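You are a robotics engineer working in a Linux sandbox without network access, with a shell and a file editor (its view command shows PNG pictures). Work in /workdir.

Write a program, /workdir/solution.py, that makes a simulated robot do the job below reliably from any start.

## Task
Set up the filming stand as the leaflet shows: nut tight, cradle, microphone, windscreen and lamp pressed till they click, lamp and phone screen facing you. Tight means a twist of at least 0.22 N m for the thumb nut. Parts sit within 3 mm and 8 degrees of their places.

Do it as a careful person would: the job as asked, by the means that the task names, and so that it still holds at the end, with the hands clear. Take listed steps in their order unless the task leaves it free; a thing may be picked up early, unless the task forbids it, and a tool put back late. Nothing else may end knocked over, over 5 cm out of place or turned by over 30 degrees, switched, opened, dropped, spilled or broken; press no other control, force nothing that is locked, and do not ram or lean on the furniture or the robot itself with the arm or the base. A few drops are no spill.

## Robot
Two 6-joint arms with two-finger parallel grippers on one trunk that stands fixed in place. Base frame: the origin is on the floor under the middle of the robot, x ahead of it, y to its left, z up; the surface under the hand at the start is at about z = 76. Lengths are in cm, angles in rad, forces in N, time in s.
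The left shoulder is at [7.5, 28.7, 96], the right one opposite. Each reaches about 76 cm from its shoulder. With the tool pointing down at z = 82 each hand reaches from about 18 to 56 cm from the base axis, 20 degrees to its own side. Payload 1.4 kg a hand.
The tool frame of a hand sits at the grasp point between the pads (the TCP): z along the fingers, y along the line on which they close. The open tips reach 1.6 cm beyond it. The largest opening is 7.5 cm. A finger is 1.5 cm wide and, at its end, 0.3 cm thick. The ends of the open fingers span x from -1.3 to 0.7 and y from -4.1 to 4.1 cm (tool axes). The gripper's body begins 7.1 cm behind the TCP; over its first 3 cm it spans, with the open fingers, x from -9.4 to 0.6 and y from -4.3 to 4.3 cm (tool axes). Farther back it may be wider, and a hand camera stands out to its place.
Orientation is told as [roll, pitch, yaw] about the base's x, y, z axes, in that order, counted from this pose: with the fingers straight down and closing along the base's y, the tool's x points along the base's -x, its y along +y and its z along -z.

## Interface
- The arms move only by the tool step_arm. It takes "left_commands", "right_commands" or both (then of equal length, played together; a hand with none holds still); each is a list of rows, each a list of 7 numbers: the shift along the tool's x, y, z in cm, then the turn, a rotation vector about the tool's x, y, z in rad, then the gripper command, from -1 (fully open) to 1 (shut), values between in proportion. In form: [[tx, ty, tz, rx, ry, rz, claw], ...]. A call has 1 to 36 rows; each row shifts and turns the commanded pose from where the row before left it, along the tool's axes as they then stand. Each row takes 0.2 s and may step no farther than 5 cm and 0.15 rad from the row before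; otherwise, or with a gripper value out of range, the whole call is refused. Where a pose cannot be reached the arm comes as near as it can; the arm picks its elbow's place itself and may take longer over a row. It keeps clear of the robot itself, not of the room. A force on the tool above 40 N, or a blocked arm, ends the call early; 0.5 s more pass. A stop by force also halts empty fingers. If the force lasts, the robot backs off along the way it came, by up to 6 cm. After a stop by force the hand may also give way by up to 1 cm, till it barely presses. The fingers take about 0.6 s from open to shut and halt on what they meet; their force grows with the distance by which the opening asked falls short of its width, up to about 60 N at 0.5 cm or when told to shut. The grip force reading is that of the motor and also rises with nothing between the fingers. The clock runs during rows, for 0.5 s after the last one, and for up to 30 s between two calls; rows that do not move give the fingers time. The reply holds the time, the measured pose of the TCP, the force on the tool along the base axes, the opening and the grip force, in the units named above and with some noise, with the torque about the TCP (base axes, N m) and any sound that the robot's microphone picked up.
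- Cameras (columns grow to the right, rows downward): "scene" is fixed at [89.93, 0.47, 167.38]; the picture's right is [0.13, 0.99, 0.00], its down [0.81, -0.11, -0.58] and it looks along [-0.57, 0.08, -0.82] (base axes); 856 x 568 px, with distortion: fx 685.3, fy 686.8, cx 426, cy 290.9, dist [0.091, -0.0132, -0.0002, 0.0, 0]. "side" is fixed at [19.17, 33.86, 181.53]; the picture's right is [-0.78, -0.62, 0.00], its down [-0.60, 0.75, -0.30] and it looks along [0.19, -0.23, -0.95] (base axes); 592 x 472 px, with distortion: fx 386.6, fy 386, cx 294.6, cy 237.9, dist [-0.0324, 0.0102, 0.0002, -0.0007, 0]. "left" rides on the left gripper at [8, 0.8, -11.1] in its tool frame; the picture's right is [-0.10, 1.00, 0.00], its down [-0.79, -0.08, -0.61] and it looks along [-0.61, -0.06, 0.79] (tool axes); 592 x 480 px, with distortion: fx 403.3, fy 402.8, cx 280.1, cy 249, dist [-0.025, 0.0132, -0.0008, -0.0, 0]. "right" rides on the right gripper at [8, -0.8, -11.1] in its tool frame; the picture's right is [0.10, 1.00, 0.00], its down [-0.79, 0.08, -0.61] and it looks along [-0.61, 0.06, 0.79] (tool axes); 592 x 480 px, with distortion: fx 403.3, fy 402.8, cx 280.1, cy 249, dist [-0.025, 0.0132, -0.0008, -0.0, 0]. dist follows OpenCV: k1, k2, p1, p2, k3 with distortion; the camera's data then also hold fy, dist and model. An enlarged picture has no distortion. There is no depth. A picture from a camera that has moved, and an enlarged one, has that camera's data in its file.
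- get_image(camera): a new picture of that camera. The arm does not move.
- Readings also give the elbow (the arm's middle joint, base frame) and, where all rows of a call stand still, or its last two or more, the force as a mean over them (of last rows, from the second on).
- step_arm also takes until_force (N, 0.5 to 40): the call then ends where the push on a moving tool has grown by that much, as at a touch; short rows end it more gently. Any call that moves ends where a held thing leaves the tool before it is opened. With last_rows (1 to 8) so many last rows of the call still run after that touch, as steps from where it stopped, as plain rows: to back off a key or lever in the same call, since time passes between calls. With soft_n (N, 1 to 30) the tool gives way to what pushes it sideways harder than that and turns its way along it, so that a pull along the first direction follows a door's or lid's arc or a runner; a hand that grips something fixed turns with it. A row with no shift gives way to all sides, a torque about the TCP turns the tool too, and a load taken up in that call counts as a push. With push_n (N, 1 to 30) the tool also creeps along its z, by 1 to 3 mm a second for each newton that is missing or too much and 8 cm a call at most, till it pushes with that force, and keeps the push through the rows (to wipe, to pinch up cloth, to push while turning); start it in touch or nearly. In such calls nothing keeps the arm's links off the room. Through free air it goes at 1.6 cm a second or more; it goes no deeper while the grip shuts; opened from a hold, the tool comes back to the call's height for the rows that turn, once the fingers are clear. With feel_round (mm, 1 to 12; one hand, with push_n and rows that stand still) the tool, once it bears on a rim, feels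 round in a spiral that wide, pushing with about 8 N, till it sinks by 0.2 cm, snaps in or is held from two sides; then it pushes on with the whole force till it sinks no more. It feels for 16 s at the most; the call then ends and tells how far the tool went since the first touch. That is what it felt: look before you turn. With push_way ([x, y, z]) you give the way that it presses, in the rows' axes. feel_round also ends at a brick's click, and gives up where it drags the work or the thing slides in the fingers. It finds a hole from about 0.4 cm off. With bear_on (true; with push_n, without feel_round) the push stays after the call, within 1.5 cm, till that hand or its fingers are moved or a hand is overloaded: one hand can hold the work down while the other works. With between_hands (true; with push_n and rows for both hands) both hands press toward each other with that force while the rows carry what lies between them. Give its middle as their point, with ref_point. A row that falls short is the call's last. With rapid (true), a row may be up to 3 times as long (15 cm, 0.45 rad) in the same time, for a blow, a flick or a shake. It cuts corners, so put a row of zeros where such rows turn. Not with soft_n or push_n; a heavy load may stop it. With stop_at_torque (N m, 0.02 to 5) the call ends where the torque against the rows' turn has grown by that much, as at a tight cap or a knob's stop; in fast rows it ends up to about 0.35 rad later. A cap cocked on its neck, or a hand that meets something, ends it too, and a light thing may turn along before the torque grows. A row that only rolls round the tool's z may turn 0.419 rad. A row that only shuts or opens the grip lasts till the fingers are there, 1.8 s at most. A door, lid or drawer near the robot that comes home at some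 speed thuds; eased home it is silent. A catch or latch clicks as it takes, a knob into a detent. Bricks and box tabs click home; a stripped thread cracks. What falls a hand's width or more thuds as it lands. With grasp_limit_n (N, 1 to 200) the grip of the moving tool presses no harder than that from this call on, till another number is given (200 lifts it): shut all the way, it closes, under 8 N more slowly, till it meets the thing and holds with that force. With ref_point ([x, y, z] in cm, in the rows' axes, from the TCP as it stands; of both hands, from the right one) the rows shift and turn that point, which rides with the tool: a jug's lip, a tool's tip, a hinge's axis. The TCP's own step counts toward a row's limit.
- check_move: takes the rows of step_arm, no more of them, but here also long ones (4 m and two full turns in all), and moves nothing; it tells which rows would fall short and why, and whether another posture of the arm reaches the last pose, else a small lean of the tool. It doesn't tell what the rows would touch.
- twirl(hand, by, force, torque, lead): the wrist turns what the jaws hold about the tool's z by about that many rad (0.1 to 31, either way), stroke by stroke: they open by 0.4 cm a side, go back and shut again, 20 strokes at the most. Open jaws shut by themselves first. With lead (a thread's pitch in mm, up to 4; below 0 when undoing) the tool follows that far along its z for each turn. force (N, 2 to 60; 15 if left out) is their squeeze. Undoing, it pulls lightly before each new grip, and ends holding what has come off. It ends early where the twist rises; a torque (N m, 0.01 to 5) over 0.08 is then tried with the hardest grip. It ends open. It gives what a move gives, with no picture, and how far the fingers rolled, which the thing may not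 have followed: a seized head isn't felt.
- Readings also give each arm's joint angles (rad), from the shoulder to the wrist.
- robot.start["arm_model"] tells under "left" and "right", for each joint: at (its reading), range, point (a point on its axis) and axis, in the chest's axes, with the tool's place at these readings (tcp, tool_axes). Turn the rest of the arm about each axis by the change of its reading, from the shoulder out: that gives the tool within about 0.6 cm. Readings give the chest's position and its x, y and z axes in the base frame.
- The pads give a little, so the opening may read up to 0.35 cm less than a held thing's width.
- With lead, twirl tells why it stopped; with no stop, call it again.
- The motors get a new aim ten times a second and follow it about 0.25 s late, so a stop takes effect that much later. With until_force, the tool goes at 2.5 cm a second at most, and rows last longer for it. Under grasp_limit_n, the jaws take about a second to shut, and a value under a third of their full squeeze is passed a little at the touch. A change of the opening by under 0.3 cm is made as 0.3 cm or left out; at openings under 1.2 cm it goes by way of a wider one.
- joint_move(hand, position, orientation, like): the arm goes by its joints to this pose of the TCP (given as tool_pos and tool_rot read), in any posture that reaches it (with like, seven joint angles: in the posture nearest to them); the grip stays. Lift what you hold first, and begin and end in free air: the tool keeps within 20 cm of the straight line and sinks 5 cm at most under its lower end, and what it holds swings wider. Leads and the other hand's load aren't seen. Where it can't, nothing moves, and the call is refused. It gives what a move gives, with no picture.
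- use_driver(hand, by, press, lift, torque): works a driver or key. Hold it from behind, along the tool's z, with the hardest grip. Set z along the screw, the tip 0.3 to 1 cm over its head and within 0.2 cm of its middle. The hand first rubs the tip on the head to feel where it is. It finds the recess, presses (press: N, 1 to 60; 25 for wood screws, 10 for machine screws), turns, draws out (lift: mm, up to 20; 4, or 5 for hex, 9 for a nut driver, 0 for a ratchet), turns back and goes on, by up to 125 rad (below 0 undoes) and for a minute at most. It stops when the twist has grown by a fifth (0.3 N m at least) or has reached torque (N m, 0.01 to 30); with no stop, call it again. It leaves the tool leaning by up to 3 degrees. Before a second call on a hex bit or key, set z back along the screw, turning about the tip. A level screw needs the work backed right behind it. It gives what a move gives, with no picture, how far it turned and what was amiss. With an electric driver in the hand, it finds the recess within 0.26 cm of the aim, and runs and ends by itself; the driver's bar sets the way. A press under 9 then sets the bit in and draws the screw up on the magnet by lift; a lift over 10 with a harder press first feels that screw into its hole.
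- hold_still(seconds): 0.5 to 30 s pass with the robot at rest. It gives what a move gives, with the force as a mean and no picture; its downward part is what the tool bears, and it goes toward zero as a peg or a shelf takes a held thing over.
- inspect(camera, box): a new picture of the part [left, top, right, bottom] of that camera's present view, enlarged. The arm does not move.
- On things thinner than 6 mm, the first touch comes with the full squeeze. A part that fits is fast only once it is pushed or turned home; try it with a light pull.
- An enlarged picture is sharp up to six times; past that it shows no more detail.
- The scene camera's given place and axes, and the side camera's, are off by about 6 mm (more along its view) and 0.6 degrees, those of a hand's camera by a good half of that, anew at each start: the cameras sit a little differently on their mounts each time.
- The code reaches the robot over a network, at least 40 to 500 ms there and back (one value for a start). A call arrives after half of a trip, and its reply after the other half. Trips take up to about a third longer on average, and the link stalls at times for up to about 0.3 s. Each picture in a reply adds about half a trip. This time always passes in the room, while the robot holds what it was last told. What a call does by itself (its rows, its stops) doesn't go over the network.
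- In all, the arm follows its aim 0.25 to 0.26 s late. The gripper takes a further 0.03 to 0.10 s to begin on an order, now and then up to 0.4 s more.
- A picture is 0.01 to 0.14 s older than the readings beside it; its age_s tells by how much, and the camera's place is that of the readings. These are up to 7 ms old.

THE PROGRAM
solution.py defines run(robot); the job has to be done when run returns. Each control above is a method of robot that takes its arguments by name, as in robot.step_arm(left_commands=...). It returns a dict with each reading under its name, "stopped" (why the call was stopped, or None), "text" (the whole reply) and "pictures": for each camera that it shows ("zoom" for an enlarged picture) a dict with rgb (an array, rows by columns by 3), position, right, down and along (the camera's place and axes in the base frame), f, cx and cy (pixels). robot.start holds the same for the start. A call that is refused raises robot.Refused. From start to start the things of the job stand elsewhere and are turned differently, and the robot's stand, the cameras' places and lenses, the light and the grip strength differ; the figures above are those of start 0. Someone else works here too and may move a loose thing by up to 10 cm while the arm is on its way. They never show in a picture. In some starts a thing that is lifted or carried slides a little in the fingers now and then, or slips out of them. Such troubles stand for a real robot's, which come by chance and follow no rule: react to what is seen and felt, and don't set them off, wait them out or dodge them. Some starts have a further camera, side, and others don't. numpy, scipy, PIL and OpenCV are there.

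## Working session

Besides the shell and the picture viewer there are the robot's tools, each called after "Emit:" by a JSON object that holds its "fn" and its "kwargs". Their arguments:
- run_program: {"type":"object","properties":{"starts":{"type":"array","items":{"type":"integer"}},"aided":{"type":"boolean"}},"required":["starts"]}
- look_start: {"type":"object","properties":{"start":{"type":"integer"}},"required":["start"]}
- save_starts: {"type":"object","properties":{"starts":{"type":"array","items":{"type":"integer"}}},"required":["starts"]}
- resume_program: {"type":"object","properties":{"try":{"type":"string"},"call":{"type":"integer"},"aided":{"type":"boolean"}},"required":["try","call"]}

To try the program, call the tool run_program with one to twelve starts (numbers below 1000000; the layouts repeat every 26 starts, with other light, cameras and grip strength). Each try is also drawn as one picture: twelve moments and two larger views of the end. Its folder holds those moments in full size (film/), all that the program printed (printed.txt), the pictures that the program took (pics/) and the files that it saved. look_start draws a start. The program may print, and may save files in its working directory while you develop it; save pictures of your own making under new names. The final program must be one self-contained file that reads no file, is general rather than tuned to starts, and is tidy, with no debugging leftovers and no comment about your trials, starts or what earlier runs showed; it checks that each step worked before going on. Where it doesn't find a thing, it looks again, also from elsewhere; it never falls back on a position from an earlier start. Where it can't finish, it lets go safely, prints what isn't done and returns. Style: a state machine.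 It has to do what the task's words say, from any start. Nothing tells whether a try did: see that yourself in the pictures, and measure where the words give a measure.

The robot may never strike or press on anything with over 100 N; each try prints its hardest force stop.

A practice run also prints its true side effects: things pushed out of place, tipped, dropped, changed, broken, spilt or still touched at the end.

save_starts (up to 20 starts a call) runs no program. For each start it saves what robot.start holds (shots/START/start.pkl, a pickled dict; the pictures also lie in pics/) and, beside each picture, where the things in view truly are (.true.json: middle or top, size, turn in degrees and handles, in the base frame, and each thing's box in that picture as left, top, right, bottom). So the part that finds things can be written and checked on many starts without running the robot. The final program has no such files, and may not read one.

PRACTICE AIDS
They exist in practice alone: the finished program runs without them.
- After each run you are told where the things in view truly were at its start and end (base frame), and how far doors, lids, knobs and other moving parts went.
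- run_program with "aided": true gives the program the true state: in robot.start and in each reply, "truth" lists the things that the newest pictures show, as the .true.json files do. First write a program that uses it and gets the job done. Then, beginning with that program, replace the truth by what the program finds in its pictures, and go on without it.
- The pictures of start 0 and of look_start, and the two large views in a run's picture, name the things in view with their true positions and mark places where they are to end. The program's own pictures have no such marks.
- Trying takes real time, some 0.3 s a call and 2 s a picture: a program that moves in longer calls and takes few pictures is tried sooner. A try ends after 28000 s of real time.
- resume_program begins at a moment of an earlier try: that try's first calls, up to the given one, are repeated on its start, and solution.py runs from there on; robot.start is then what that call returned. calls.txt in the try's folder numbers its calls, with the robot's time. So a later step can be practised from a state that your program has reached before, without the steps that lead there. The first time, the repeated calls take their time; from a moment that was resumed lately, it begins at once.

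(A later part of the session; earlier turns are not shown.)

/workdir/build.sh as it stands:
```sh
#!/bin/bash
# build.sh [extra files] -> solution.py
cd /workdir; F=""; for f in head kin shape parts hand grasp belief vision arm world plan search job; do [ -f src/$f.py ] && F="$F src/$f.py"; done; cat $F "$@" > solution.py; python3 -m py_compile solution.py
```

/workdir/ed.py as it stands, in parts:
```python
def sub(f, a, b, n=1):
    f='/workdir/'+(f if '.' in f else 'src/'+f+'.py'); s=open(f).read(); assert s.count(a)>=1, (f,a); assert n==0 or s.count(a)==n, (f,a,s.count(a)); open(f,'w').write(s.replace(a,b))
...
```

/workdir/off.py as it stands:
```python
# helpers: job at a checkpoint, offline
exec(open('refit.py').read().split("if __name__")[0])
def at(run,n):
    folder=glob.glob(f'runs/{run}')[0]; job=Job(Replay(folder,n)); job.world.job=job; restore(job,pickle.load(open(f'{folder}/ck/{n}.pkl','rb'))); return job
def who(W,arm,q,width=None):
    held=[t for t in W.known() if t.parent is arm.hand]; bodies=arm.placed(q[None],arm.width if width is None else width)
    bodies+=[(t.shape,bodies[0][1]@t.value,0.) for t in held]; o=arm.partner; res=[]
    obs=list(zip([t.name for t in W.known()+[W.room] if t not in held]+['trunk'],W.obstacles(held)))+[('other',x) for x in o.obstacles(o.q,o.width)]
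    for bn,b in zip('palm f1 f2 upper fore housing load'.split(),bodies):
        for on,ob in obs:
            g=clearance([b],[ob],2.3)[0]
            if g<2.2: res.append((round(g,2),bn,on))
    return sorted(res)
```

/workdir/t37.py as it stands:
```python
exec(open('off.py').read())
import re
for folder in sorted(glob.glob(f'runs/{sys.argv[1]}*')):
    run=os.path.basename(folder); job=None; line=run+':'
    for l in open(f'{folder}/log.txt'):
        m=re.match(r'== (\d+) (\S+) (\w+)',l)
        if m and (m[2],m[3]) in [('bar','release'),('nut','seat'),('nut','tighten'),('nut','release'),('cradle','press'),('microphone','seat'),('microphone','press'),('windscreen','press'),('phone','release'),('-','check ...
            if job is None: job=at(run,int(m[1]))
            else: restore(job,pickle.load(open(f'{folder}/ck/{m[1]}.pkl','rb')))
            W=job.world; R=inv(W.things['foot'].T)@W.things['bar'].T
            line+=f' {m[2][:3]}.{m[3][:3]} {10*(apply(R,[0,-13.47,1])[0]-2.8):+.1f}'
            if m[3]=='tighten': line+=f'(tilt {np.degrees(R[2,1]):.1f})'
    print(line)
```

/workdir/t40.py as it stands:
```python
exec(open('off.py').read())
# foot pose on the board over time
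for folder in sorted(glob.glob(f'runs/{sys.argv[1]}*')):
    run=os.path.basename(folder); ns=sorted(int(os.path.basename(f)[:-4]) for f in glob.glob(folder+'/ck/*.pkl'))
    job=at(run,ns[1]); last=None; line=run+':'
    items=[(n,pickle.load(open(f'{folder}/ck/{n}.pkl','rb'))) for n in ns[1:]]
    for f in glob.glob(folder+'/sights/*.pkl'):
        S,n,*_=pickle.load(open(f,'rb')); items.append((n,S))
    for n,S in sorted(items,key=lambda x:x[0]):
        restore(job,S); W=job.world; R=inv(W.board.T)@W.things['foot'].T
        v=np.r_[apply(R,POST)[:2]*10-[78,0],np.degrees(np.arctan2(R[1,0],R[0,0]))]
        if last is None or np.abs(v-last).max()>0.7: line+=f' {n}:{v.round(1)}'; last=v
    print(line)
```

```bash
cd /workdir && cat src/parts.py src/arm.py; ls runs | tail -12
```

```text
# ---------------------------------------------------------------- the kit (z is up from each part's base)

POST, RING = np.array([2.8, 0, 0]), np.array([-2.8, 0, 1.43])  # on the foot
UPRIGHT = turn(-Y, 90)  # stands a slab on its edge, its face toward -x
EGG = np.array([[1.65 * math.sin(a) * (1 - 0.22 * math.cos(a)), -2.5 * math.cos(a)] for a in np.arange(16) * math.pi / 8])


def wedge(near, far, depth):
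    return np.array([[depth, far], [-depth, near], [-depth, -near], [depth, -far]]) / 2


def board_shape():
    shape = Shape(1.0).loft(box((-17, 17), (-43, 43), (-0.9, 0)), METAL)
    for y in (7, -9):
        shape.loft(prism(rectangle(5.95, 0.95), [(0, 0), (0, 0.93), (0.1, 1.03)]), WOOD, pose([-12, y, 0]), base=METAL)
    for T, outline, hole in ((pose([-4, -22, 0]), rectangle(3.2, 4.4), rectangle(1.13, 1.13)),
                             (pose([-4, 18, 0]), rectangle(3.2, 3.2), circle(0.47))):
        shape.loft(prism(outline, [(0, 0), (0, 1.21)]), WOOD, T, base=METAL).mark(hole, 1.21, DARK, METAL, T)
    shape.loft(prism(rectangle(9.2, 2.8), [(0, 0), (0, 2.2)]), WOOD, pose([7.5, -32, 0]), base=METAL)
    shape.solid(box((-0.5, 0.5), (-0.5, 0.5), (1.18, 3.4)), pose([7, 30, 0]))
    return shape.loft(lathe([(2.17, 0), (2.17, 1.18)]), WOOD, pose([7, 30, 0]), base=METAL)


def foot_shape():
    T = pose(POST)
    shape = Shape().loft(prism(rectangle(12, 19, 1.82), rounded(0, 1.43, 0.16)), DARK)
    shape.loft(lathe([(1.99, 1.43), (1.99, 1.82), (1.29, 2.23)]), DARK, T, base=DARK)
    shape.loft(lathe([(1.29, 2.23), (1.29, 5.97), (1.19, 6.07)]), DARK, T, base=DARK)
    shape.loft(prism(wedge(1.88, 1.15, 1.42), [(0, 6.07), (0, 6.76), (0.1, 7.03)]), METAL, T, base=DARK)
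    shape.loft(lathe([(0.59, 7.03), (0.59, 9.0)]), METAL, T, base=METAL)
    shape.loft(prism(rectangle(0.545, 1.0), [(0, 9.2), (0, 11.25), (0.08, 11.4)]), METAL, T, base=METAL)
    rim = prism(EGG, [(-0.37, 0), (-0.37, 0.4), (-0.05, 0.4), (-0.05, 0), (0.3, 0)])
    for k in range(len(EGG)):
        shape.solid(rim[:4, [k - 1, k]].swapaxes(0, 1), pose(RING))
    return shape.loft(rim, [RED, RED, RED, DARK], pose(RING), solid=False, base=DARK)


def remote_shape():
    return Shape().loft(prism(EGG, [(0, 0), (0, 1.17)]), LIGHT).mark(circle(0.8) + [0, 0.71], 1.24, RED, LIGHT)


def bar_shape():
    outline = np.array([[1.5, -15.9], [1.5, 11.3], [0.8, 11.9], [-0.8, 11.9], [-1.5, 11.3], [-1.5, -15.9]])
    shape = Shape().loft(prism(outline, [(0, 0), (0, 1)]), METAL)
    for z, T, key in ((1, pose(), wedge(2.01, 1.26, 1.48)), (0, turn(Y, 180), wedge(1.26, 2.01, 1.48))):
        for hole in (key, rectangle(1.15, 1.15) + [0, -13.47], circle(0.435) + [0, 10.5]):
            shape.mark(hole, z, DARK, METAL, T)
    return shape.mark(circle(1.06) + [0, 10.5], 1.02, RED, METAL).mark(circle(0.55) + [0, 10.5], 1.02, METAL, RED)


def nut_shape():
    return Shape().loft(lathe([(1.61, 0), (1.73, 0.12), (1.73, 1.4), (1.61, 1.52)]), RED).mark(circle(0.62), 1.52, DARK, METAL)


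def cradle_shape():
    shape = Shape().loft(prism(rectangle(1.59, 7.9), [(0, 0), (0, 3.16)]), DARK).mark(rectangle(0.92, 7.28), 3.16, DARK, METAL)
    return shape.loft(prism(rectangle(1.11, 1.11), [(0.07, -0.91), (0, -0.66), (0, 0)]), METAL)


def microphone_shape():
    body = lathe([(0.95, 0), (1.03, 0.08), (1.03, 3.02), (1.03, 3.33), (1.03, 3.94), (0.95, 4.02)])
    shape = Shape().loft(body, [DARK, DARK, RED, DARK, DARK]).loft(lathe([(0.29, -0.9), (0.36, -0.71), (0.36, 0)]), METAL)
    return shape.loft(lathe([(0.8, 4.02), (0.8, 5.78), (0.52, 6.22)]), METAL, base=DARK)


def windscreen_shape(squash=np.zeros(3)):
    """The foam, shrunk along a way by that vector's length."""
    rings = lathe([(1.5, 0), (1.7, 0.3), (1.7, 2.19), (1.55, 3.1), (1.09, 3.77), (0.05, 4.0)])
    return Shape().loft(rings - ((rings - 2 * Z) @ unit(squash))[..., None] * squash, RED)


def phone_shape():
    T, rings = pose(7.35 * Z) @ UPRIGHT, prism(rectangle(14.52, 7.0), [(0.08, -0.38), (-0.06, -0.26), (0, 0.38), (0.1, 0.38)])
    shape = Shape().loft(rings, [METAL, METAL, DARK], T)
    shape.plain = len(shape.ends)
    for up in (4.45, 5.95):
        shape.mark(circle(0.58) + [up, 2.2], 0.4, DARK, METAL, T @ turn(X, 180))
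    return shape.mark(circle(0.215) + [6.68, 0], 0.4, METAL, DARK, T)


def lamp_shape():
    T = pose(11.35 * Z) @ UPRIGHT
    outer = [(7.72, -0.96), (7.92, -0.88), (8.0, -0.68), (8.0, 0.39), (8.0, 0.65), (7.88, 0.94), (7.59, 1.06)]
    rings = lathe([(5.89, -0.96), *outer, *[(13.61 - r, z) for r, z in outer[::-1]]], 64)
    shape = Shape(0.8).loft(rings, [DARK] * 4 + [LIGHT] * 7 + [DARK] * 3, T, solid=False, creases=False)
    for k in range(0, 64, 4):
        shape.solid(rings[[1, 3, 5, 7, 8, 10, 12, 14]][:, [k, (k + 4) % 64]].swapaxes(0, 1), T)
    return shape.loft(lathe([(1.18, 0), (1.18, 3.2)]), DARK)


# ---------------------------------------------------------------- moving the arms

class Setback(Exception):
    """A step went wrong in a way that another try may mend."""


class Arm:
    """One arm. Its joints are springs with friction, so each aim is led by the lag that its joint will show."""
    STIFFNESS = np.array([8000, 8000, 8000, 1000, 1000, 1000])  # N cm / rad
    MOST_WOUND = 0.55  # rad; beyond this the arm counts as blocked

    def __init__(self, robot, belief, side):
        start = robot.start
        self.robot, self.belief, self.side, self.sign = robot, belief, side, 1 if side == 'left' else -1
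        self.chain = Chain(start['arm_model'][side], np.array(start['chest position']))
        self.aim = self.read_pose(start)
        mount = inv(self.aim) @ camera_pose(start['pictures'][side])
        self.base = Frame(belief, 'base').loosen(0.1, 0.05, pose(self.chain.points[0]))
        self.flange = Flange(belief, self.base, self.chain, [0.7, 0.7, 0.7, 1.8, 1.8, 2.5])
        self.hand = Frame(belief, 'palm', self.flange, shape=palm_shape(mount), blur=0.3)
        self.camera = Frame(belief, side, self.hand, mount).loosen(0.25, 0.2)
        self.fingers = [Frame(belief, 'finger', self.hand, shape=finger_shape(s), blur=0.03) for s in (1, -1)]
        self.links = [Frame(belief, 'link', self.base, shape=shape, blur=0.5) for shape in link_shapes(self.chain)]
        self.bodies = [self.hand, *self.fingers, *self.links]
        self.pedestal = Shape(2.0).solid(rod(self.chain.points[0] - 6 * Z, self.chain.points[1], 4.0))
        self.lens = Lens(start['pictures'][side], self.camera)
        self.lag = np.radians([[0, 0.28], [0.12, 0.58], [-0.35, 0.55], [0.15, 0.45], [0.05, 0.33], [0, 0.38]])  # sag, friction
        self.lag_doubt = np.tile(np.diag(np.radians([0.3, 0.15]) ** 2), (6, 1, 1))
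        self.claw, self.load, self.clicked = -1.0, np.zeros(6), False
        self.weight, self.centre = 0.0, np.zeros(3)  # of what the hand bears
        self.partner = None
        self.read(start)

    @property
    def q(self):
        return self.flange.reading

    def read_pose(self, reply):
        return pose(reply[self.side + '_tool_pos'], Rotation.from_euler('xyz', reply[self.side + '_tool_rot']).as_matrix() @ TOOL_DOWN)

    def read(self, reply):
        """Takes in a reply's readings; the farther the arm went, the less its last sighting counts."""
        q = self.chain.inverse(self.read_pose(reply))
        moved = length(q - self.q)
        self.flange.reading, self.width = q, reply[self.side + '_grip_width']
        self.force, self.torque = np.array(reply[self.side + '_wrist_force']), np.array(reply[self.side + '_ft_torque'])
        keep = math.exp(-moved / 0.6 - 0.03 * (moved > 0.001))
        self.hand.value = between(np.eye(4), self.hand.value, keep)
        self.hand.fade(keep)
        self.hand.loosen(0.1 * math.sqrt(1 - keep ** 2), 0.3 * math.sqrt(1 - keep ** 2))
        self.lag_doubt += np.diag([0.004, 0.001]) ** 2 * moved + np.diag([0.0003, 0.0001]) ** 2
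        for finger, s in zip(self.fingers, (1, -1)):
            finger.value = pose(Y * s * self.width / 2)
        for link, T in zip(self.links, self.chain.links(q + self.flange.value)[1:]):
            link.value = T
        self.belief.refresh()

    def joints_for(self, T):
        """The readings at which the hand truly has this pose."""
        return self.chain.inverse(inv(self.base.T) @ T @ inv(self.hand.value)) - self.flange.value

    def pose_at(self, q):
        return self.base.T @ self.chain.forward(q + self.flange.value) @ self.hand.value

    def placed(self, q, width):
        """Palm, fingers and links for a stack of readings: each a shape, its poses and the margin that it needs."""
        hand, links = self.pose_at(q), self.base.T @ self.chain.links(q + self.flange.value)
        fingers = [(f.shape, hand @ pose(np.multiply.outer(s * width / 2, Y)), 0.0) for f, s in zip(self.fingers, (1, -1))]
        return [(self.hand.shape, hand, 0.5), *fingers, *[(link.shape, links[:, k + 1], 0.8) for k, link in enumerate(self.links)]]

    def room(self, q, width, obstacles, most, held=None):
        """How far the arm and what it holds keep from obstacles, and from its own upper links, at a stack of readings."""
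        palm, _, _, upper, forearm, _ = bodies = self.placed(q, width)
        load = [(held.shape, palm[1] @ held.value, 0.0)] if held else []
        pairs = (bodies + load, obstacles), (bodies[:3] + load, [upper, (self.pedestal, pose(), 0.8)]), (load, [forearm])
        return np.min([clearance(moving, others, most) for moving, others in pairs if moving], 0)

    def obstacles(self, q, width):
        return [(shape, poses[0], margin + 0.5) for shape, poses, margin in self.placed(q[None], width)]

    @staticmethod
    def sweep(change):
        """About how far the hand's parts move for a change of the joints."""
        return length(change * [50, 50, 45, 25, 22, 13])

    def send(self, aims, **options):
        """Plays these commanded poses."""
        for first in range(0, len(aims), 36):
            chunk = aims[first:first + 36]
            steps = inv(np.array([self.aim, *chunk[:-1]])) @ chunk
            rows = np.c_[steps[:, :3, 3], rotvec(steps[:, :3, :3]), np.full(len(steps), self.claw)]
            reply = self.robot.step_arm(**{self.side + '_commands': rows.tolist()}, **options)
            self.read(reply)
            if length(self.partner.chain.inverse(self.partner.read_pose(reply)) - self.partner.q) > 0.005:
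                self.partner.read(reply)
            self.aim = chunk[-1]
            for sound in re.findall('snap|click|pop', str(reply.get('heard'))):
                self.clicked = sound != 'pop'
            if reply['stopped'] or 'out of reach' in reply['text']:
                self.partner.anchor(reply)
                self.anchor(reply)
                raise Setback(reply['stopped'] or f'the {self.side} hand fell short')

    def anchor(self, reply):
        """After a call that was cut short, makes the place where the arm stands its commanded pose."""
        self.aim, self.load = self.read_pose(reply), np.zeros(6)
        with contextlib.suppress(self.robot.Refused):
            self.read(self.robot.joint_move(hand=self.side, position=reply[self.side + '_tool_pos'],
                                            orientation=reply[self.side + '_tool_rot'], like=reply[self.side + '_joint angles']))

    def droop(self, q, centre):
        """How far the joints give for each newton that the hand bears at a point of its frame."""
        wrench = np.concatenate(np.broadcast_arrays(Z, np.cross(apply(self.chain.forward(q), centre), Z)), -1)
        return (wrench[..., None, :] @ self.chain.twists(q))[..., 0, :] / self.STIFFNESS

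    def take_weight(self, weight, centre):
        """Winds the joints up for a weight at a point, or unwinds them, so that the hand stays where it is."""
        change, self.centre = weight - self.weight, apply(inv(self.hand.T), centre)
        given = change * self.droop(self.q, self.centre)
        if abs(change) > 0.6:
            self.follow([self.q] * 3, np.outer([1 / 3, 2 / 3, 1], given))
            self.load = np.zeros(6)
        self.weight = weight
        self.belief.covariance[self.flange.slot, self.flange.slot] += np.diag(0.3 * given) ** 2
        self.lag_doubt[:, 0, 0] += (0.2 * given) ** 2

    def follow(self, path, load=None):
        """Follows a path of readings; load is how far the joints are to be wound up against a contact."""
        (sag, friction), droops = self.lag.T, self.weight * self.droop(np.array([self.q, *path]), self.centre)
        before, anchor, last = self.q, self.q, self.chain.inverse(self.aim)
        lead, commands = np.clip(last - self.q - sag - droops[0] - self.load, -friction - 0.004, friction + 0.004), []
        for target, droop, wound in zip(path, droops[1:], np.broadcast_to(0 if load is None else load, np.shape(path))):
            way = np.sign(target - anchor) * (np.abs(target - anchor) > 0.0006)
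            least = np.where(np.abs(target - before) < 0.006, np.maximum(friction, way * lead), friction)
            lead, anchor = np.where(way, way * least, lead), np.where(way, target, anchor)
            command = target + sag + droop + lead + wound
            command = np.clip(command, self.chain.limits[:, 0] + 0.01, self.chain.limits[:, 1] - 0.01)
            A, B = self.chain.forward(np.array([last, command]))
            pieces = 1 + int(max(length(A[:3, 3] - B[:3, 3]) / 4.5, angle_between(A, B) / 7.8))
            commands.extend(np.linspace(last, command, pieces + 1)[1:])
            last = command
        asked, self.load = np.sign(lead) * (anchor - before) * (not self.load.any()), wound
        self.send(self.chain.forward(np.array(commands + [last])))
        if load is None:
            for j in np.flatnonzero(np.maximum(asked, np.sign(lead) * (self.q - before)) > 0.008):
                row = np.array([1, np.sign(lead[j])])
                gain = self.lag_doubt[j] @ row / (row @ self.lag_doubt[j] @ row + 0.002 ** 2)
                self.lag[j] += gain * np.clip(last[j] - self.q[j] - droop[j] - row @ self.lag[j], -0.02, 0.02)
                self.lag_doubt[j] -= np.outer(gain, row @ self.lag_doubt[j])
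            self.lag[:, 1] = np.clip(self.lag[:, 1], 0.002, 0.025)

    def travel(self, vias):
        """Goes through these joint angles, easing in and out at each."""
        path = [self.q]
        for via in vias:
            rows = 3 + int(max(self.sweep(via - path[-1]) / 3.2, np.abs(via - path[-1]).max() / 0.085))
            path.extend(path[-1] + np.outer(1 - np.cos(np.linspace(0, math.pi, rows + 1)[1:]), via - path[-1]) / 2)
        self.follow(np.array(path[1:]))

    def winding(self, force, point, torque=(0, 0, 0)):
        """How far the joints have to be wound up to put this force on a point, and this torque (N cm)."""
        return self.flange.twists().T @ np.r_[force, np.cross(point, force) + torque] / self.STIFFNESS

    def line(self, T, pace=1.0):
        """The readings on a straight way of the hand, with at most this many cm to a row."""
        rows = 1 + int(max(length(T[:3, 3] - self.hand.position), angle_between(T, self.hand.T) / 4) / pace)
        return self.joints_for(between(self.hand.T, T, np.arange(1, rows + 1) / rows))

    def settle(self, T, point=None, within=(0.08, 0.08, 0.2), degrees=1.2, tries=4):
        """Nudges the hand to a pose, till a point that rides with it (by default the TCP) is this near its place.

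        A joint never stops just where it should, so each nudge uses only those joints that are worth that scatter."""
        local = np.zeros(3) if point is None else apply(inv(self.hand.T), point)
        scale = 1 / np.r_[np.broadcast_to(within, 3), np.radians([degrees] * 3)]
        for left in range(tries, -1, -1):
            here = apply(self.hand.T, local)
            error = scale * np.r_[apply(T, local) - here, rotvec(T[:3, :3] @ self.hand.T[:3, :3].T)]
            if length(error) < 1 or not left:
                return length(error) < 1
            if length(error / scale * [1, 1, 1, 10, 10, 10]) > 0.6:
                self.follow(self.line(T, 0.7))
                continue
            effects = scale[:, None] * (adjoint(pose(-here)) @ self.flange.twists())
            choices = []
            for joints in itertools.product((0, 1), repeat=6):
                A = effects * joints
                step = np.linalg.solve(A.T @ A + 2000 * np.eye(6), A.T @ error)
                choices.append((length(error - A @ step) ** 2 + 2000 * step @ step + (A * A).sum() * 0.002 ** 2, step))
            self.follow([self.q + min(choices[1:], key=lambda choice: choice[0])[1]])

    def grip(self, width, force=None):
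        self.claw = float(np.clip(1 - 2 * width / OPEN, -1, 1))
        self.send(np.array([self.aim] * (3 if force else 2)), **({'grasp_limit_n': force} if force else {}))
055_start135
055_start140
056_start141
056_start142
056_start143
056_start144
056_start145
056_start146
056_start147
056_start148
056_start149
056_start150
```

```bash
cd /workdir && for d in runs/055_* runs/056_*; do echo "$d: $(grep -E 'skew|nut square' $d/log.txt | awk '{ if ($1=="==") printf "| "; else printf "%s ", $3 }')"; done; python3 t37.py 056; python3 t40.py 056
```

```text
runs/055_start112: | -1.20 -1.16 -1.15 -0.81 -0.61 -0.10 -0.08 +0.06 +0.23 +0.43 +0.77 | -0.03 
runs/055_start115: | -3.08 -3.14 -3.30 -1.84 -1.73 -1.80 -1.70 -1.56 -1.41 -1.52 -1.36 -1.07 -0.75 -0.54 | -1.13 -1.25 -1.10 -2.32 -2.31 -2.34 -2.30 -2.33 -2.28 -2.05 -1.91 -1.69 -1.35 -1.09 | 
runs/055_start121: | -3.81 -3.84 -3.85 -2.22 -2.06 -1.91 -1.72 -1.58 -1.38 -1.21 -0.97 -0.82 -0.57 -0.40 | -0.96 -1.06 -1.08 -0.56 -0.30 -0.08 +0.10 +0.25 +0.43 +0.66 | 
runs/055_start122: | -3.04 -3.06 -3.07 -1.75 -1.30 -0.85 -0.59 -0.22 +0.07 +0.32 +0.50 +0.56 | +0.13 
runs/055_start123: | -4.03 -3.91 -3.95 -2.14 -1.92 -1.85 -1.69 -1.60 -1.43 -1.24 -1.11 -0.93 -0.68 -0.44 | -1.28 -1.15 -1.22 -0.86 -0.40 -0.14 +0.37 +0.62 | 
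runs/055_start125: | -4.06 -4.22 -4.28 -2.20 -1.96 -1.78 -1.61 -1.45 -1.19 -1.01 -0.91 -0.76 -0.57 -0.34 | -1.31 -1.38 -1.41 -1.04 -0.76 -0.54 -0.30 +0.61 | 
runs/055_start126: | -3.90 -3.82 -3.83 -2.13 -1.93 -1.80 -1.56 -1.36 -1.09 -0.90 -0.71 -0.47 -0.16 +0.16 | -0.79 -0.75 -0.72 -0.52 -0.10 +0.12 +0.48 +0.80 | 
runs/055_start129: | -2.31 -2.26 -2.28 -0.81 -0.64 -0.38 -0.24 +0.01 +0.17 +0.42 +0.56 | +0.04 
runs/055_start135: | -1.41 -1.42 -1.43 -0.72 -0.61 -0.25 +0.05 +0.21 +0.52 | -0.06 
runs/055_start140: | -3.85 -3.79 -3.85 -1.81 -1.66 -1.53 -1.34 -1.23 -1.11 -0.99 -0.85 -0.66 -0.42 -0.28 | -1.17 -1.17 -1.22 -0.66 -0.45 -0.15 +0.09 +0.33 +0.56 | 
runs/056_start141: | -4.03 -4.14 -4.08 -1.48 -1.25 -1.08 -0.81 -0.52 +0.04 +0.44 | -1.06 -1.05 -1.11 -0.62 -0.41 -0.23 +0.08 +0.35 +0.65 | 
runs/056_start142: | -4.11 -4.04 -4.08 -4.02 -3.81 -3.59 -3.44 -3.10 -2.84 -2.67 | +0.29 
runs/056_start143: | -1.84 -1.84 -1.85 -0.64 -0.23 -0.00 +0.38 +0.52 | +0.02 
runs/056_start144: | -4.06 -4.08 -4.06 -3.66 -2.12 -0.61 -0.42 -0.13 +0.07 +0.26 +0.47 | -0.26 
runs/056_start145: | -4.09 -4.10 -4.14 -1.57 -0.62 -0.41 -0.25 -0.01 +0.18 +0.35 +0.57 | -0.83 -0.83 -0.85 -0.70 -0.47 -0.14 +0.10 +0.53 | 
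runs/056_start146: | -2.67 -2.71 -2.77 -0.91 -0.20 -0.02 +0.10 +0.23 +0.30 +0.46 | -0.15 
runs/056_start147: | -3.96 -3.98 -4.02 -2.67 -2.45 -2.31 -2.11 -1.84 -1.45 +0.36 | -1.96 -2.01 -2.05 -1.10 -0.36 -0.14 +0.11 +0.41 | 
runs/056_start148: | -3.09 -3.08 -3.14 -1.13 -0.68 +0.29 +0.64 | +0.10 
runs/056_start149: | -3.83 -3.82 -3.86 -2.02 -1.83 -1.70 -1.43 -1.26 -0.38 -0.65 | -0.82 -0.80 -0.85 -0.58 -0.44 -0.15 +0.11 +0.63 | 
runs/056_start150: | -3.83 -3.83 -3.83 -2.23 -0.91 -0.73 -0.51 -0.26 -0.00 +0.36 +0.66 | +0.05 
056_start141: bar.rel +0.0 nut.sea +1.9 nut.tig +1.7(tilt 14.8) nut.rel +0.0 nut.tig +1.0(tilt 0.1) nut.rel +0.0 nut.tig +1.5(tilt 0.1) nut.rel +0.0 cra.pre +1.1 mic.sea +0.8 mic.pre +1.1 win.pre +2.7 pho.rel +2.6 -.che +2.8
056_start142: bar.rel +1.2 nut.sea +1.2 nut.tig +1.5(tilt 14.8) nut.rel -0.0 nut.tig -6.0(tilt 0.1) nut.rel -0.0 cra.pre +1.1 mic.sea +1.0 mic.pre +2.0 win.pre +1.9 pho.rel +1.8 -.che +1.9
056_start143: bar.rel +0.6 nut.sea +1.1 nut.tig +1.1(tilt 15.0) nut.rel +0.0 nut.tig +1.5(tilt -0.0) nut.rel +0.0 cra.pre +0.6 mic.sea -0.1 mic.pre -0.1 win.pre +0.0 pho.rel +0.2 -.che +0.0
056_start144: bar.rel +0.3 nut.sea +1.3 nut.tig +1.1(tilt 14.3) nut.rel -0.0 nut.tig +1.1(tilt 0.0) nut.rel -0.0 cra.pre -0.9 mic.sea -0.9 mic.pre -0.8 win.pre -0.3 pho.rel -0.5 -.che -0.4
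056_start145: bar.rel -0.6 nut.sea +0.2 nut.tig +0.4(tilt 13.4) nut.rel -0.0 nut.tig +1.5(tilt 0.1) nut.rel +0.0 nut.tig +1.4(tilt -0.0) nut.rel -0.0 cra.pre +1.2 mic.sea +1.1 mic.pre +1.4 win.pre +0.9 pho.rel +1.6 -.che +1.2
056_start146: bar.rel -0.4 nut.sea +0.3 nut.tig +0.3(tilt 13.7) nut.rel -0.0 nut.tig +1.6(tilt 0.1) nut.rel -0.0 cra.pre -0.2 mic.sea -0.9 mic.pre -1.1 win.pre -1.1 pho.rel -0.7 -.che -1.2
056_start147: bar.rel +0.8 nut.sea +3.5 nut.tig +3.3(tilt 8.6) nut.tig -7.2(tilt 1.2) nut.tig -8.2(tilt 0.6) nut.rel -0.0 nut.tig +0.9(tilt 0.1) nut.rel -0.0 nut.tig +1.0(tilt 0.1) nut.rel +0.0 cra.pre +0.2 mic.sea -0.3 mic.pre -0.2 win.pre -0.0 pho.rel +0.2 -.che -0.2
056_start148: bar.rel +0.1 nut.sea +1.1 nut.tig +1.1(tilt 14.7) nut.rel -0.0 nut.tig +1.6(tilt -0.0) nut.rel +0.0 cra.pre +0.6 mic.sea +0.2 mic.pre +0.1 win.pre +0.3 pho.rel +0.9 -.che +0.9
056_start149: bar.rel +0.1 nut.sea +0.7 nut.tig +0.8(tilt 13.2) nut.rel -0.0 nut.tig -1.0(tilt -0.2) nut.rel +0.0 nut.tig +1.9(tilt -0.2) nut.rel +0.0 cra.pre +1.2 mic.sea +1.3 mic.pre +1.7 win.pre +1.9 pho.rel +2.5 pho.rel +1.5 -.che +1.3
056_start150: bar.rel -0.0 nut.sea +0.9 nut.tig +1.1(tilt 15.0) nut.rel -0.0 nut.tig +1.7(tilt -0.1) nut.rel +0.0 cra.pre +0.6 mic.sea +0.8 mic.pre +0.7 win.pre +0.6 pho.rel +1.4 -.che +0.2
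056_start141: 6:[ 0.3 -0.1  0.1] 132:[0.5 1.1 0.2] 358:[ 0.5  0.3 -0. ]
056_start142: 6:[0.1 0.1 0. ] 108:[0.4 0.8 0.1] 415:[ 0.2  0.1 -0. ]
056_start143: 6:[ 0.3 -0.   0. ] 187:[0.5 0.8 0. ] 475:[ 0.3 -0.   0.2]
056_start144: 6:[ 0.2 -0.1 -0. ]
056_start145: 6:[ 0.1 -0.  -0.2] 115:[0.4 1.  0.1] 282:[-0.   0.2  0. ]
056_start146: 9:[ 0.3 -0.   0. ] 545:[-0.5  0.3 -0. ]
056_start147: 10:[ 0.1 -0.  -0. ] 414:[ 2.8 -0.   1.9]
056_start148: 6:[ 0.   0.1 -0.1] 33:[0.2 0.9 0.1] 76:[0.4 0.1 0.1]
056_start149: 9:[ 0.2 -0.3  0.1] 354:[ 2.7 -0.1  2.3] 669:[2.5 0.1 1.5] 733:[2.8 1.  1.8] 739:[2.7 0.2 1.9]
056_start150: 6:[0.2 0.2 0. ] 372:[0.  1.9 2.1] 380:[0.4 0.5 0.2]
```

```bash
cd /workdir && cat > v/e120.py <<'EOF'
import sys; sys.path.insert(0,'/workdir')
from ed import sub
sub('job', "while left > 0.15 and force < 10:", "while left > 0.15 and force < 7.2:")
sub('job', "self.checks, self.fresh_starts, self.squarings = 3, 6, 2", "self.checks, self.fresh_starts, self.squarings = 3, 6, 3")
sub('job', "DRAG = 0.55", "DRAG = 0.45")
sub('job', "max(0.26, 0.08 * self.setbacks)", "max(0.22, 0.08 * self.setbacks)")
EOF
cat ed.py; python3 v/e120.py && diff -r src src_bak14; ./build.sh && wc solution.py
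```

```text
def sub(f, a, b, n=1):
    f='/workdir/'+(f if '.' in f else 'src/'+f+'.py'); s=open(f).read(); assert s.count(a)>=1, (f,a); assert n==0 or s.count(a)==n, (f,a,s.count(a)); open(f,'w').write(s.replace(a,b))
def redef(f, name, text):
    """replace a def (method or function) by new text"""
    import re
    f='/workdir/'+(f if '.' in f else 'src/'+f+'.py'); L=open(f).read().split('\n')
    idx=[i for i,l in enumerate(L) if re.match(r'\s*(def|class) '+name+r'\b',l) and (len(l)-len(l.lstrip()))==(len(text)-len(text.lstrip(' ')))]
    assert len(idx)==1,(name,idx); i=idx[0]; ind=len(L[i])-len(L[i].lstrip()); j=i+1
    while j<len(L) and (not L[j].strip() or len(L[j])-len(L[j].lstrip())>ind): j+=1
    while not L[j-1].strip(): j-=1
    open(f,'w').write('\n'.join(L[:i]+text.rstrip('\n').split('\n')+L[j:]))
diff -r src/job.py src_bak14/job.py
9c9
< DRAG = 0.45  # degrees by which the nut's last twist takes the bar along
---
> DRAG = 0.55  # degrees by which the nut's last twist takes the bar along
35c35
<         self.checks, self.fresh_starts, self.squarings = 3, 6, 3  # how many of each are left
---
>         self.checks, self.fresh_starts, self.squarings = 3, 6, 2  # how many of each are left
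108c108
<         return self.is_laid_in() and thing.shape.middle[2] * length((thing.T - self.above(0))[:3, 2]) < max(0.22, 0.08 * self.setbacks)
---
>         return self.is_laid_in() and thing.shape.middle[2] * length((thing.T - self.above(0))[:3, 2]) < max(0.26, 0.08 * self.setbacks)
539c539
<         while left > 0.15 and force < 7.2:
---
>         while left > 0.15 and force < 10:
  2486  15969 135412 solution.py
```

Emit:
{"fn": "run_program", "kwargs": {"starts": [151,152,153,154,155,156,157,158,159,160]}}

```text
start 151: the program ran to its end; ended at 1604 s after 699 calls; force stops 0; side effects: none; picture: runs/057_start151/film.png
truly, at the start (base frame, cm): shutter remote middle [44.6, -32.9, 77.5], turned -21.0 degrees; cross bar middle [40.0, 4.0, 78.4], turned -90.0 degrees; pink phone middle [59.5, -27.0, 84.2], turned 0.0 degrees; thumb nut middle [56.9, -36.2, 77.6], turned -137.0 degrees; phone cradle middle [43.9, -16.5, 77.7], turned -99.0 degrees; microphone middle [50.8, 31.1, 77.9], turned -179.0 degrees; foam windscreen middle [40.7, 31.9, 78.9], turned -52.0 degrees; small ring lamp middle [59.0, 35.0, 87.6], turned -90.0 degrees; filming stand work board middle [52.0, 5.0, 78.0], turned -90.0 degrees; filming stand foot middle [57.0, 5.0, 82.6], turned -90.0 degrees
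truly, at the end (base frame, cm): shutter remote middle [54.2, 5.0, 78.9], turned -90.0 degrees; cross bar middle [59.8, 3.0, 83.4], turned -89.0 degrees; pink phone middle [59.8, -8.6, 91.9], turned -91.0 degrees; thumb nut middle [59.8, 5.0, 84.6], turned -100.0 degrees; phone cradle middle [59.9, -8.5, 85.1], turned 89.0 degrees; microphone middle [59.7, 15.5, 86.6], turned -163.0 degrees; foam windscreen middle [59.7, 15.5, 90.0], turned -154.0 degrees; small ring lamp middle [59.8, 5.0, 95.7], turned -90.0 degrees
phone: it did not stay in its place
The stand is set up.

start 152: the program ran to its end; ended at 1121 s after 587 calls; force stops 0; side effects: none; picture: runs/057_start152/film.png
truly, at the start (base frame, cm): shutter remote middle [37.3, -39.4, 77.5], turned -131.0 degrees; cross bar middle [30.0, -6.0, 78.4], turned -90.0 degrees; pink phone middle [49.5, -37.0, 84.2], turned 0.0 degrees; thumb nut middle [53.3, -26.2, 77.6], turned -19.0 degrees; phone cradle middle [30.3, -24.6, 77.7], turned -16.0 degrees; microphone middle [46.3, 12.4, 77.9], turned 127.0 degrees; foam windscreen middle [34.1, 27.1, 78.9], turned -147.0 degrees; small ring lamp middle [49.0, 25.0, 87.6], turned -90.0 degrees; filming stand work board middle [42.0, -5.0, 78.0], turned -90.0 degrees; filming stand foot middle [47.0, -5.0, 82.6], turned -90.0 degrees
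truly, at the end (base frame, cm): shutter remote middle [44.1, -5.0, 78.9], turned -90.0 degrees; cross bar middle [49.8, -7.0, 83.4], turned -90.0 degrees; pink phone middle [49.7, -18.5, 91.9], turned -89.0 degrees; thumb nut middle [49.8, -5.0, 84.6], turned 3.0 degrees; phone cradle middle [49.8, -18.5, 85.1], turned 91.0 degrees; microphone middle [49.7, 5.5, 86.5], turned -90.0 degrees; foam windscreen middle [49.7, 5.5, 90.0], turned 125.0 degrees; small ring lamp middle [49.8, -5.0, 95.7], turned -89.0 degrees
phone: the fingers are held up
The stand is set up.

start 153: the program ran to its end; ended at 1286 s after 623 calls; force stops 0; side effects: none; picture: runs/057_start153/film.png
truly, at the start (base frame, cm): shutter remote middle [40.4, -39.1, 77.5], turned 21.0 degrees; cross bar middle [30.0, -6.0, 78.4], turned -90.0 degrees; pink phone middle [49.5, -37.0, 84.2], turned 0.0 degrees; thumb nut middle [30.3, -38.4, 77.6], turned -40.0 degrees; phone cradle middle [54.1, -27.9, 77.7], turned -95.0 degrees; microphone middle [32.3, 13.9, 77.9], turned -63.0 degrees; foam windscreen middle [36.2, 18.9, 78.9], turned 10.0 degrees; small ring lamp middle [49.0, 25.0, 87.6], turned -90.0 degrees; filming stand work board middle [42.0, -5.0, 78.0], turned -90.0 degrees; filming stand foot middle [47.0, -5.0, 82.6], turned -90.0 degrees
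truly, at the end (base frame, cm): shutter remote middle [44.3, -5.0, 78.9], turned -90.0 degrees; cross bar middle [49.8, -7.0, 83.4], turned -91.0 degrees; pink phone middle [49.3, -18.4, 91.9], turned -91.0 degrees; thumb nut middle [49.8, -5.0, 84.6], turned -61.0 degrees; phone cradle middle [49.6, -18.5, 85.1], turned 89.0 degrees; microphone middle [49.9, 5.5, 86.6], turned -152.0 degrees; foam windscreen middle [49.9, 5.5, 90.0], turned -32.0 degrees; small ring lamp middle [49.8, -5.0, 95.7], turned -90.0 degrees
cradle: it lies the other way round
phone: it did not stay in its place
The stand is set up.

start 154: the program ran to its end; ended at 1117 s after 538 calls; force stops 0; side effects: none; picture: runs/057_start154/film.png
truly, at the start (base frame, cm): shutter remote middle [33.7, -35.5, 77.5], turned 49.0 degrees; cross bar middle [25.0, -1.0, 78.4], turned -90.0 degrees; pink phone middle [44.5, -32.0, 84.2], turned 0.0 degrees; thumb nut middle [38.2, -16.2, 77.6], turned -135.0 degrees; phone cradle middle [30.1, -26.0, 77.7], turned 150.0 degrees; microphone middle [40.0, 21.9, 77.9], turned -82.0 degrees; foam windscreen middle [30.5, 32.3, 78.9], turned 21.0 degrees; small ring lamp middle [44.0, 30.0, 87.6], turned -90.0 degrees; filming stand work board middle [37.0, 0.0, 78.0], turned -90.0 degrees; filming stand foot middle [42.0, 0.0, 82.6], turned -90.0 degrees; leaflet middle [67.0, 0.0, 89.3], turned -90.0 degrees
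truly, at the end (base frame, cm): shutter remote middle [39.2, 0.0, 78.9], turned -90.0 degrees; cross bar middle [44.8, -2.0, 83.4], turned -90.0 degrees; pink phone middle [44.8, -13.3, 91.9], turned -91.0 degrees; thumb nut middle [44.8, 0.0, 84.6], turned -68.0 degrees; phone cradle middle [44.8, -13.5, 85.1], turned 89.0 degrees; microphone middle [44.9, 10.5, 86.6], turned 169.0 degrees; foam windscreen middle [44.9, 10.5, 90.0], turned -59.0 degrees; small ring lamp middle [44.8, 0.0, 95.7], turned -90.0 degrees
The stand is set up.

start 155: the program ran to its end; ended at 1132 s after 490 calls; force stops 0; side effects: none; picture: runs/057_start155/film.png
truly, at the start (base frame, cm): shutter remote middle [34.0, -17.5, 77.5], turned -176.0 degrees; cross bar middle [25.0, 14.0, 78.4], turned -90.0 degrees; pink phone middle [44.5, -17.0, 84.2], turned 0.0 degrees; thumb nut middle [40.2, -9.9, 77.6], turned 127.0 degrees; phone cradle middle [28.8, -7.2, 77.7], turned -110.0 degrees; microphone middle [39.5, 36.7, 77.9], turned -139.0 degrees; foam windscreen middle [26.5, 40.5, 78.9], turned 174.0 degrees; small ring lamp middle [44.0, 45.0, 87.6], turned -90.0 degrees; filming stand work board middle [37.0, 15.0, 78.0], turned -90.0 degrees; filming stand foot middle [42.0, 15.0, 82.6], turned -90.0 degrees; dragon t-shirt middle [35.5, -60.4, 80.1], its own corners (two of the hem, then the upper outer ends) [[21.9, -56.0, 76.2], [35.5, -58.6, 76.1], [26.9, -68.0, 76.3], [28.5, -52.6, 76.1]], the middle of its top edge [49.4, -61.3, 76.9], 13% lying open; leaflet middle [67.0, 15.0, 89.3], turned -90.0 degrees
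truly, at the end (base frame, cm): shutter remote middle [39.2, 15.0, 78.9], turned -90.0 degrees; cross bar middle [44.9, 13.0, 83.4], turned -90.0 degrees; pink phone middle [45.0, 1.5, 91.8], turned -90.0 degrees; thumb nut middle [44.8, 15.0, 84.6], turned 149.0 degrees; phone cradle middle [44.9, 1.5, 85.0], turned 90.0 degrees; microphone middle [44.8, 25.5, 86.6], turned -152.0 degrees; foam windscreen middle [44.8, 25.5, 90.0], turned 82.0 degrees; small ring lamp middle [44.8, 15.0, 95.7], turned -90.0 degrees; dragon t-shirt middle [35.5, -60.4, 80.1], its own corners (two of the hem, then the upper outer ends) [[21.9, -56.0, 76.2], [35.5, -58.6, 76.1], [26.9, -68.0, 76.3], [28.5, -52.6, 76.1]], the middle of its top edge [49.4, -61.3, 76.9], 13% lying open; filming stand work board middle [37.0, 15.0, 78.0], turned -90.0 degrees; filming stand foot middle [42.0, 15.0, 82.6], turned -90.0 degrees
truly, parts that move: laptop lid turns from 0 (shut) to 125 (open) degrees: 110.1 at the start, 110.1 to 110.1 on the way, 110.1 at the end
The stand is set up.

start 156: the program ran to its end; ended at 1356 s after 620 calls; force stops 0; side effects: none; picture: runs/057_start156/film.png
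truly, at the start (base frame, cm): shutter remote middle [50.0, -29.2, 77.5], turned 6.0 degrees; cross bar middle [30.0, 9.0, 78.4], turned -90.0 degrees; pink phone middle [49.5, -22.0, 84.2], turned 0.0 degrees; thumb nut middle [55.0, -9.8, 77.6], turned 160.0 degrees; phone cradle middle [46.8, -7.5, 77.7], turned 170.0 degrees; microphone middle [42.3, 27.5, 77.9], turned 114.0 degrees; foam windscreen middle [32.3, 38.5, 78.9], turned -63.0 degrees; small ring lamp middle [49.0, 40.0, 87.6], turned -90.0 degrees; filming stand work board middle [42.0, 10.0, 78.0], turned -90.0 degrees; filming stand foot middle [47.0, 10.0, 82.6], turned -90.0 degrees
truly, at the end (base frame, cm): shutter remote middle [44.2, 10.0, 78.9], turned -90.0 degrees; cross bar middle [49.8, 8.0, 83.4], turned -89.0 degrees; pink phone middle [49.9, -3.5, 91.9], turned -91.0 degrees; thumb nut middle [49.8, 10.0, 84.6], turned -179.0 degrees; phone cradle middle [49.9, -3.5, 85.1], turned 89.0 degrees; microphone middle [49.7, 20.5, 86.6], turned -109.0 degrees; foam windscreen middle [49.7, 20.5, 90.0], turned -33.0 degrees; small ring lamp middle [49.8, 10.0, 95.7], turned -90.0 degrees; dragon t-shirt middle [40.4, -65.4, 80.1], its own corners (two of the hem, then the upper outer ends) [[26.9, -61.0, 76.2], [40.5, -63.6, 76.1], [31.9, -73.0, 76.3], [33.5, -57.6, 76.1]], the middle of its top edge [54.4, -66.3, 76.9], 13% lying open; filming stand work board middle [42.0, 10.0, 78.0], turned -90.0 degrees
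cradle: it lies the other way round
The stand is set up.

start 157: the program ran to its end; ended at 1055 s after 564 calls; force stops 0; side effects: none; picture: runs/057_start157/film.png
truly, at the start (base frame, cm): shutter remote middle [38.5, -27.2, 77.5], turned -168.0 degrees; cross bar middle [30.0, 4.0, 78.4], turned -90.0 degrees; pink phone middle [49.5, -27.0, 84.2], turned 0.0 degrees; thumb nut middle [44.1, -19.3, 77.6], turned 135.0 degrees; phone cradle middle [30.4, -26.4, 77.7], turned -86.0 degrees; microphone middle [45.0, 27.9, 77.9], turned 15.0 degrees; foam windscreen middle [31.0, 31.3, 78.9], turned -55.0 degrees; small ring lamp middle [49.0, 35.0, 87.6], turned -90.0 degrees; filming stand work board middle [42.0, 5.0, 78.0], turned -90.0 degrees; filming stand foot middle [47.0, 5.0, 82.6], turned -90.0 degrees
truly, at the end (base frame, cm): shutter remote middle [44.2, 4.9, 78.9], turned -90.0 degrees; cross bar middle [49.8, 3.0, 83.4], turned -90.0 degrees; pink phone middle [49.9, -8.5, 91.9], turned -91.0 degrees; thumb nut middle [49.8, 5.0, 84.6], turned 103.0 degrees; phone cradle middle [49.9, -8.5, 85.1], turned 90.0 degrees; microphone middle [49.7, 15.5, 86.6], turned 169.0 degrees; foam windscreen middle [49.7, 15.5, 90.0], turned -107.0 degrees; small ring lamp middle [49.8, 5.0, 95.7], turned -89.0 degrees
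The stand is set up.

start 158: the program ran to its end; ended at 1289 s after 745 calls; force stops 0; side effects: none; picture: runs/057_start158/film.png
truly, at the start (base frame, cm): shutter remote middle [33.5, -25.1, 77.5], turned 113.0 degrees; cross bar middle [30.0, 9.0, 78.4], turned -90.0 degrees; pink phone middle [49.5, -22.0, 84.2], turned 0.0 degrees; thumb nut middle [53.9, -7.9, 77.6], turned -17.0 degrees; phone cradle middle [42.7, -31.6, 77.7], turned -106.0 degrees; microphone middle [35.1, 33.4, 77.9], turned -85.0 degrees; foam windscreen middle [39.2, 42.0, 78.9], turned -86.0 degrees; small ring lamp middle [49.0, 40.0, 87.6], turned -90.0 degrees; filming stand work board middle [42.0, 10.0, 78.0], turned -90.0 degrees; filming stand foot middle [47.0, 10.0, 82.6], turned -90.0 degrees; dragon t-shirt middle [40.4, -65.4, 80.1], its own corners (two of the hem, then the upper outer ends) [[26.9, -61.0, 76.2], [40.5, -63.6, 76.1], [31.9, -73.0, 76.3], [33.5, -57.6, 76.1]], the middle of its top edge [54.4, -66.3, 76.9], 13% lying open
truly, at the end (base frame, cm): shutter remote middle [44.3, 10.0, 78.9], turned -90.0 degrees; cross bar middle [49.9, 8.0, 83.4], turned -89.0 degrees; pink phone middle [49.8, -3.5, 91.9], turned -90.0 degrees; thumb nut middle [49.8, 10.0, 84.6], turned 10.0 degrees; phone cradle middle [50.0, -3.5, 85.1], turned 90.0 degrees; microphone middle [49.7, 20.5, 86.6], turned 107.0 degrees; foam windscreen middle [49.7, 20.5, 90.0], turned -71.0 degrees; small ring lamp middle [49.8, 10.0, 95.7], turned -90.0 degrees; dragon t-shirt middle [40.4, -65.4, 80.1], its own corners (two of the hem, then the upper outer ends) [[26.9, -61.0, 76.2], [40.5, -63.6, 76.1], [31.9, -73.0, 76.3], [33.5, -57.6, 76.1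]], the middle of its top edge [54.4, -66.3, 76.9], 13% lying open; filming stand work board middle [42.0, 10.0, 78.0], turned -90.0 degrees; filming stand foot middle [47.0, 10.0, 82.6], turned -90.0 degrees
cradle: it lies the other way round
phone: something is in its way
phone: something is in its way
phone: something is in its way
phone: it does not go into its place
The stand is set up.

start 159: the program ran to its end; ended at 1266 s after 696 calls; force stops 0; side effects: none; picture: runs/057_start159/film.png
truly, at the start (base frame, cm): shutter remote middle [33.2, -37.8, 77.5], turned 22.0 degrees; cross bar middle [30.0, -1.0, 78.4], turned -90.0 degrees; pink phone middle [49.5, -32.0, 84.2], turned 0.0 degrees; thumb nut middle [57.0, -9.1, 77.6], turned -57.0 degrees; phone cradle middle [42.3, -41.0, 77.7], turned 93.0 degrees; microphone middle [45.3, 19.4, 77.9], turned 104.0 degrees; foam windscreen middle [31.2, 29.3, 78.9], turned -19.0 degrees; small ring lamp middle [49.0, 30.0, 87.6], turned -90.0 degrees; filming stand work board middle [42.0, 0.0, 78.0], turned -90.0 degrees; filming stand foot middle [47.0, 0.0, 82.6], turned -90.0 degrees
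truly, at the end (base frame, cm): shutter remote middle [44.2, -0.1, 78.9], turned -90.0 degrees; cross bar middle [49.8, -2.0, 83.4], turned -91.0 degrees; pink phone middle [49.5, -13.6, 91.9], turned -90.0 degrees; thumb nut middle [49.8, 0.0, 84.6], turned -6.0 degrees; phone cradle middle [49.6, -13.5, 85.1], turned 89.0 degrees; microphone middle [49.9, 10.5, 86.6], turned -73.0 degrees; foam windscreen middle [49.9, 10.5, 90.0], turned -106.0 degrees; small ring lamp middle [49.8, 0.0, 95.7], turned -90.0 degrees
The stand is set up.

start 160: the program ran to its end; ended at 1048 s after 579 calls; force stops 0; side effects: none; picture: runs/057_start160/film.png
truly, at the start (base frame, cm): shutter remote middle [45.5, -23.2, 77.5], turned -74.0 degrees; cross bar middle [35.0, 9.0, 78.4], turned -90.0 degrees; pink phone middle [54.5, -22.0, 84.2], turned 0.0 degrees; thumb nut middle [34.9, -16.1, 77.6], turned -174.0 degrees; phone cradle middle [53.9, -15.4, 77.7], turned 62.0 degrees; microphone middle [42.2, 32.5, 77.9], turned 3.0 degrees; foam windscreen middle [38.6, 39.5, 78.9], turned 104.0 degrees; small ring lamp middle [54.0, 40.0, 87.6], turned -90.0 degrees; filming stand work board middle [47.0, 10.0, 78.0], turned -90.0 degrees; filming stand foot middle [52.0, 10.0, 82.6], turned -90.0 degrees
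truly, at the end (base frame, cm): shutter remote middle [49.3, 9.9, 78.9], turned -90.0 degrees; cross bar middle [54.8, 8.0, 83.4], turned -90.0 degrees; pink phone middle [54.8, -3.5, 91.9], turned -92.0 degrees; thumb nut middle [54.8, 10.0, 84.6], turned -148.0 degrees; phone cradle middle [54.7, -3.5, 85.1], turned 88.0 degrees; microphone middle [54.9, 20.5, 86.6], turned 162.0 degrees; foam windscreen middle [54.9, 20.5, 90.0], turned 25.0 degrees; small ring lamp middle [54.8, 10.0, 95.7], turned -90.0 degrees; dragon t-shirt middle [45.4, -65.4, 80.1], its own corners (two of the hem, then the upper outer ends) [[31.9, -61.0, 76.2], [45.5, -63.6, 76.1], [36.9, -73.0, 76.3], [38.5, -57.6, 76.1]], the middle of its top edge [59.4, -66.3, 76.9], 13% lying open
The stand is set up.
```

```bash
cd /workdir; cp solution.py v/final_057.py; ls runs/057_start158 | head; ls runs/057_start158/pics | wc -l; sed -n 470,700p runs/057_start158/calls.txt | cut -c1-150 | awk 'NR%3==0' | head -90
```

```text
calls.txt
film
film.png
pics
printed.txt
solution.py
534
472 884.2 s step_arm
475 886.6 s step_arm
478 890.1 s step_arm
481 893.9 s step_arm
484 898.6 s inspect
487 913.1 s step_arm
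490 914.3 s inspect
493 918.7 s inspect
496 923.3 s step_arm
499 928.0 s step_arm
502 929.9 s inspect
505 939.4 s step_arm
508 945.8 s get_image
511 947.3 s inspect
514 952.7 s step_arm
517 955.8 s get_image
520 962.7 s step_arm
523 973.9 s step_arm
526 975.1 s inspect
529 979.9 s step_arm
532 984.4 s step_arm
535 985.3 s inspect
538 993.6 s step_arm
541 998.9 s get_image
544 1002.8 s step_arm
547 1005.3 s get_image
550 1007.8 s step_arm
553 1011.6 s step_arm
556 1013.8 s get_image
559 1016.3 s step_arm
562 1024.2 s step_arm
565 1030.3 s get_image
568 1033.3 s step_arm
571 1036.6 s step_arm
574 1037.9 s inspect
577 1041.4 s step_arm
580 1044.7 s step_arm
583 1046.0 s inspect
586 1057.1 s step_arm
589 1066.0 s get_image
592 1068.2 s step_arm
595 1070.4 s get_image
598 1072.4 s step_arm
601 1076.0 s step_arm
604 1076.9 s inspect
607 1084.7 s step_arm
610 1089.0 s get_image
613 1092.2 s step_arm
616 1094.4 s get_image
619 1096.9 s step_arm
622 1099.9 s step_arm
625 1101.6 s inspect
628 1104.3 s step_arm
631 1107.9 s step_arm
634 1108.8 s inspect
637 1113.7 s step_arm
640 1117.5 s step_arm
643 1120.9 s get_image
646 1130.6 s step_arm
649 1133.8 s step_arm
652 1136.3 s step_arm
655 1139.4 s step_arm
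658 1142.9 s get_image
661 1146.3 s step_arm
664 1152.7 s step_arm
667 1161.5 s step_arm
670 1167.9 s get_image
673 1169.1 s inspect
676 1173.5 s step_arm
679 1174.8 s inspect
682 1179.4 s step_arm
685 1187.9 s step_arm
688 1191.0 s step_arm
691 1203.3 s step_arm
694 1216.1 s step_arm
697 1219.2 s step_arm
700 1222.3 s step_arm
```

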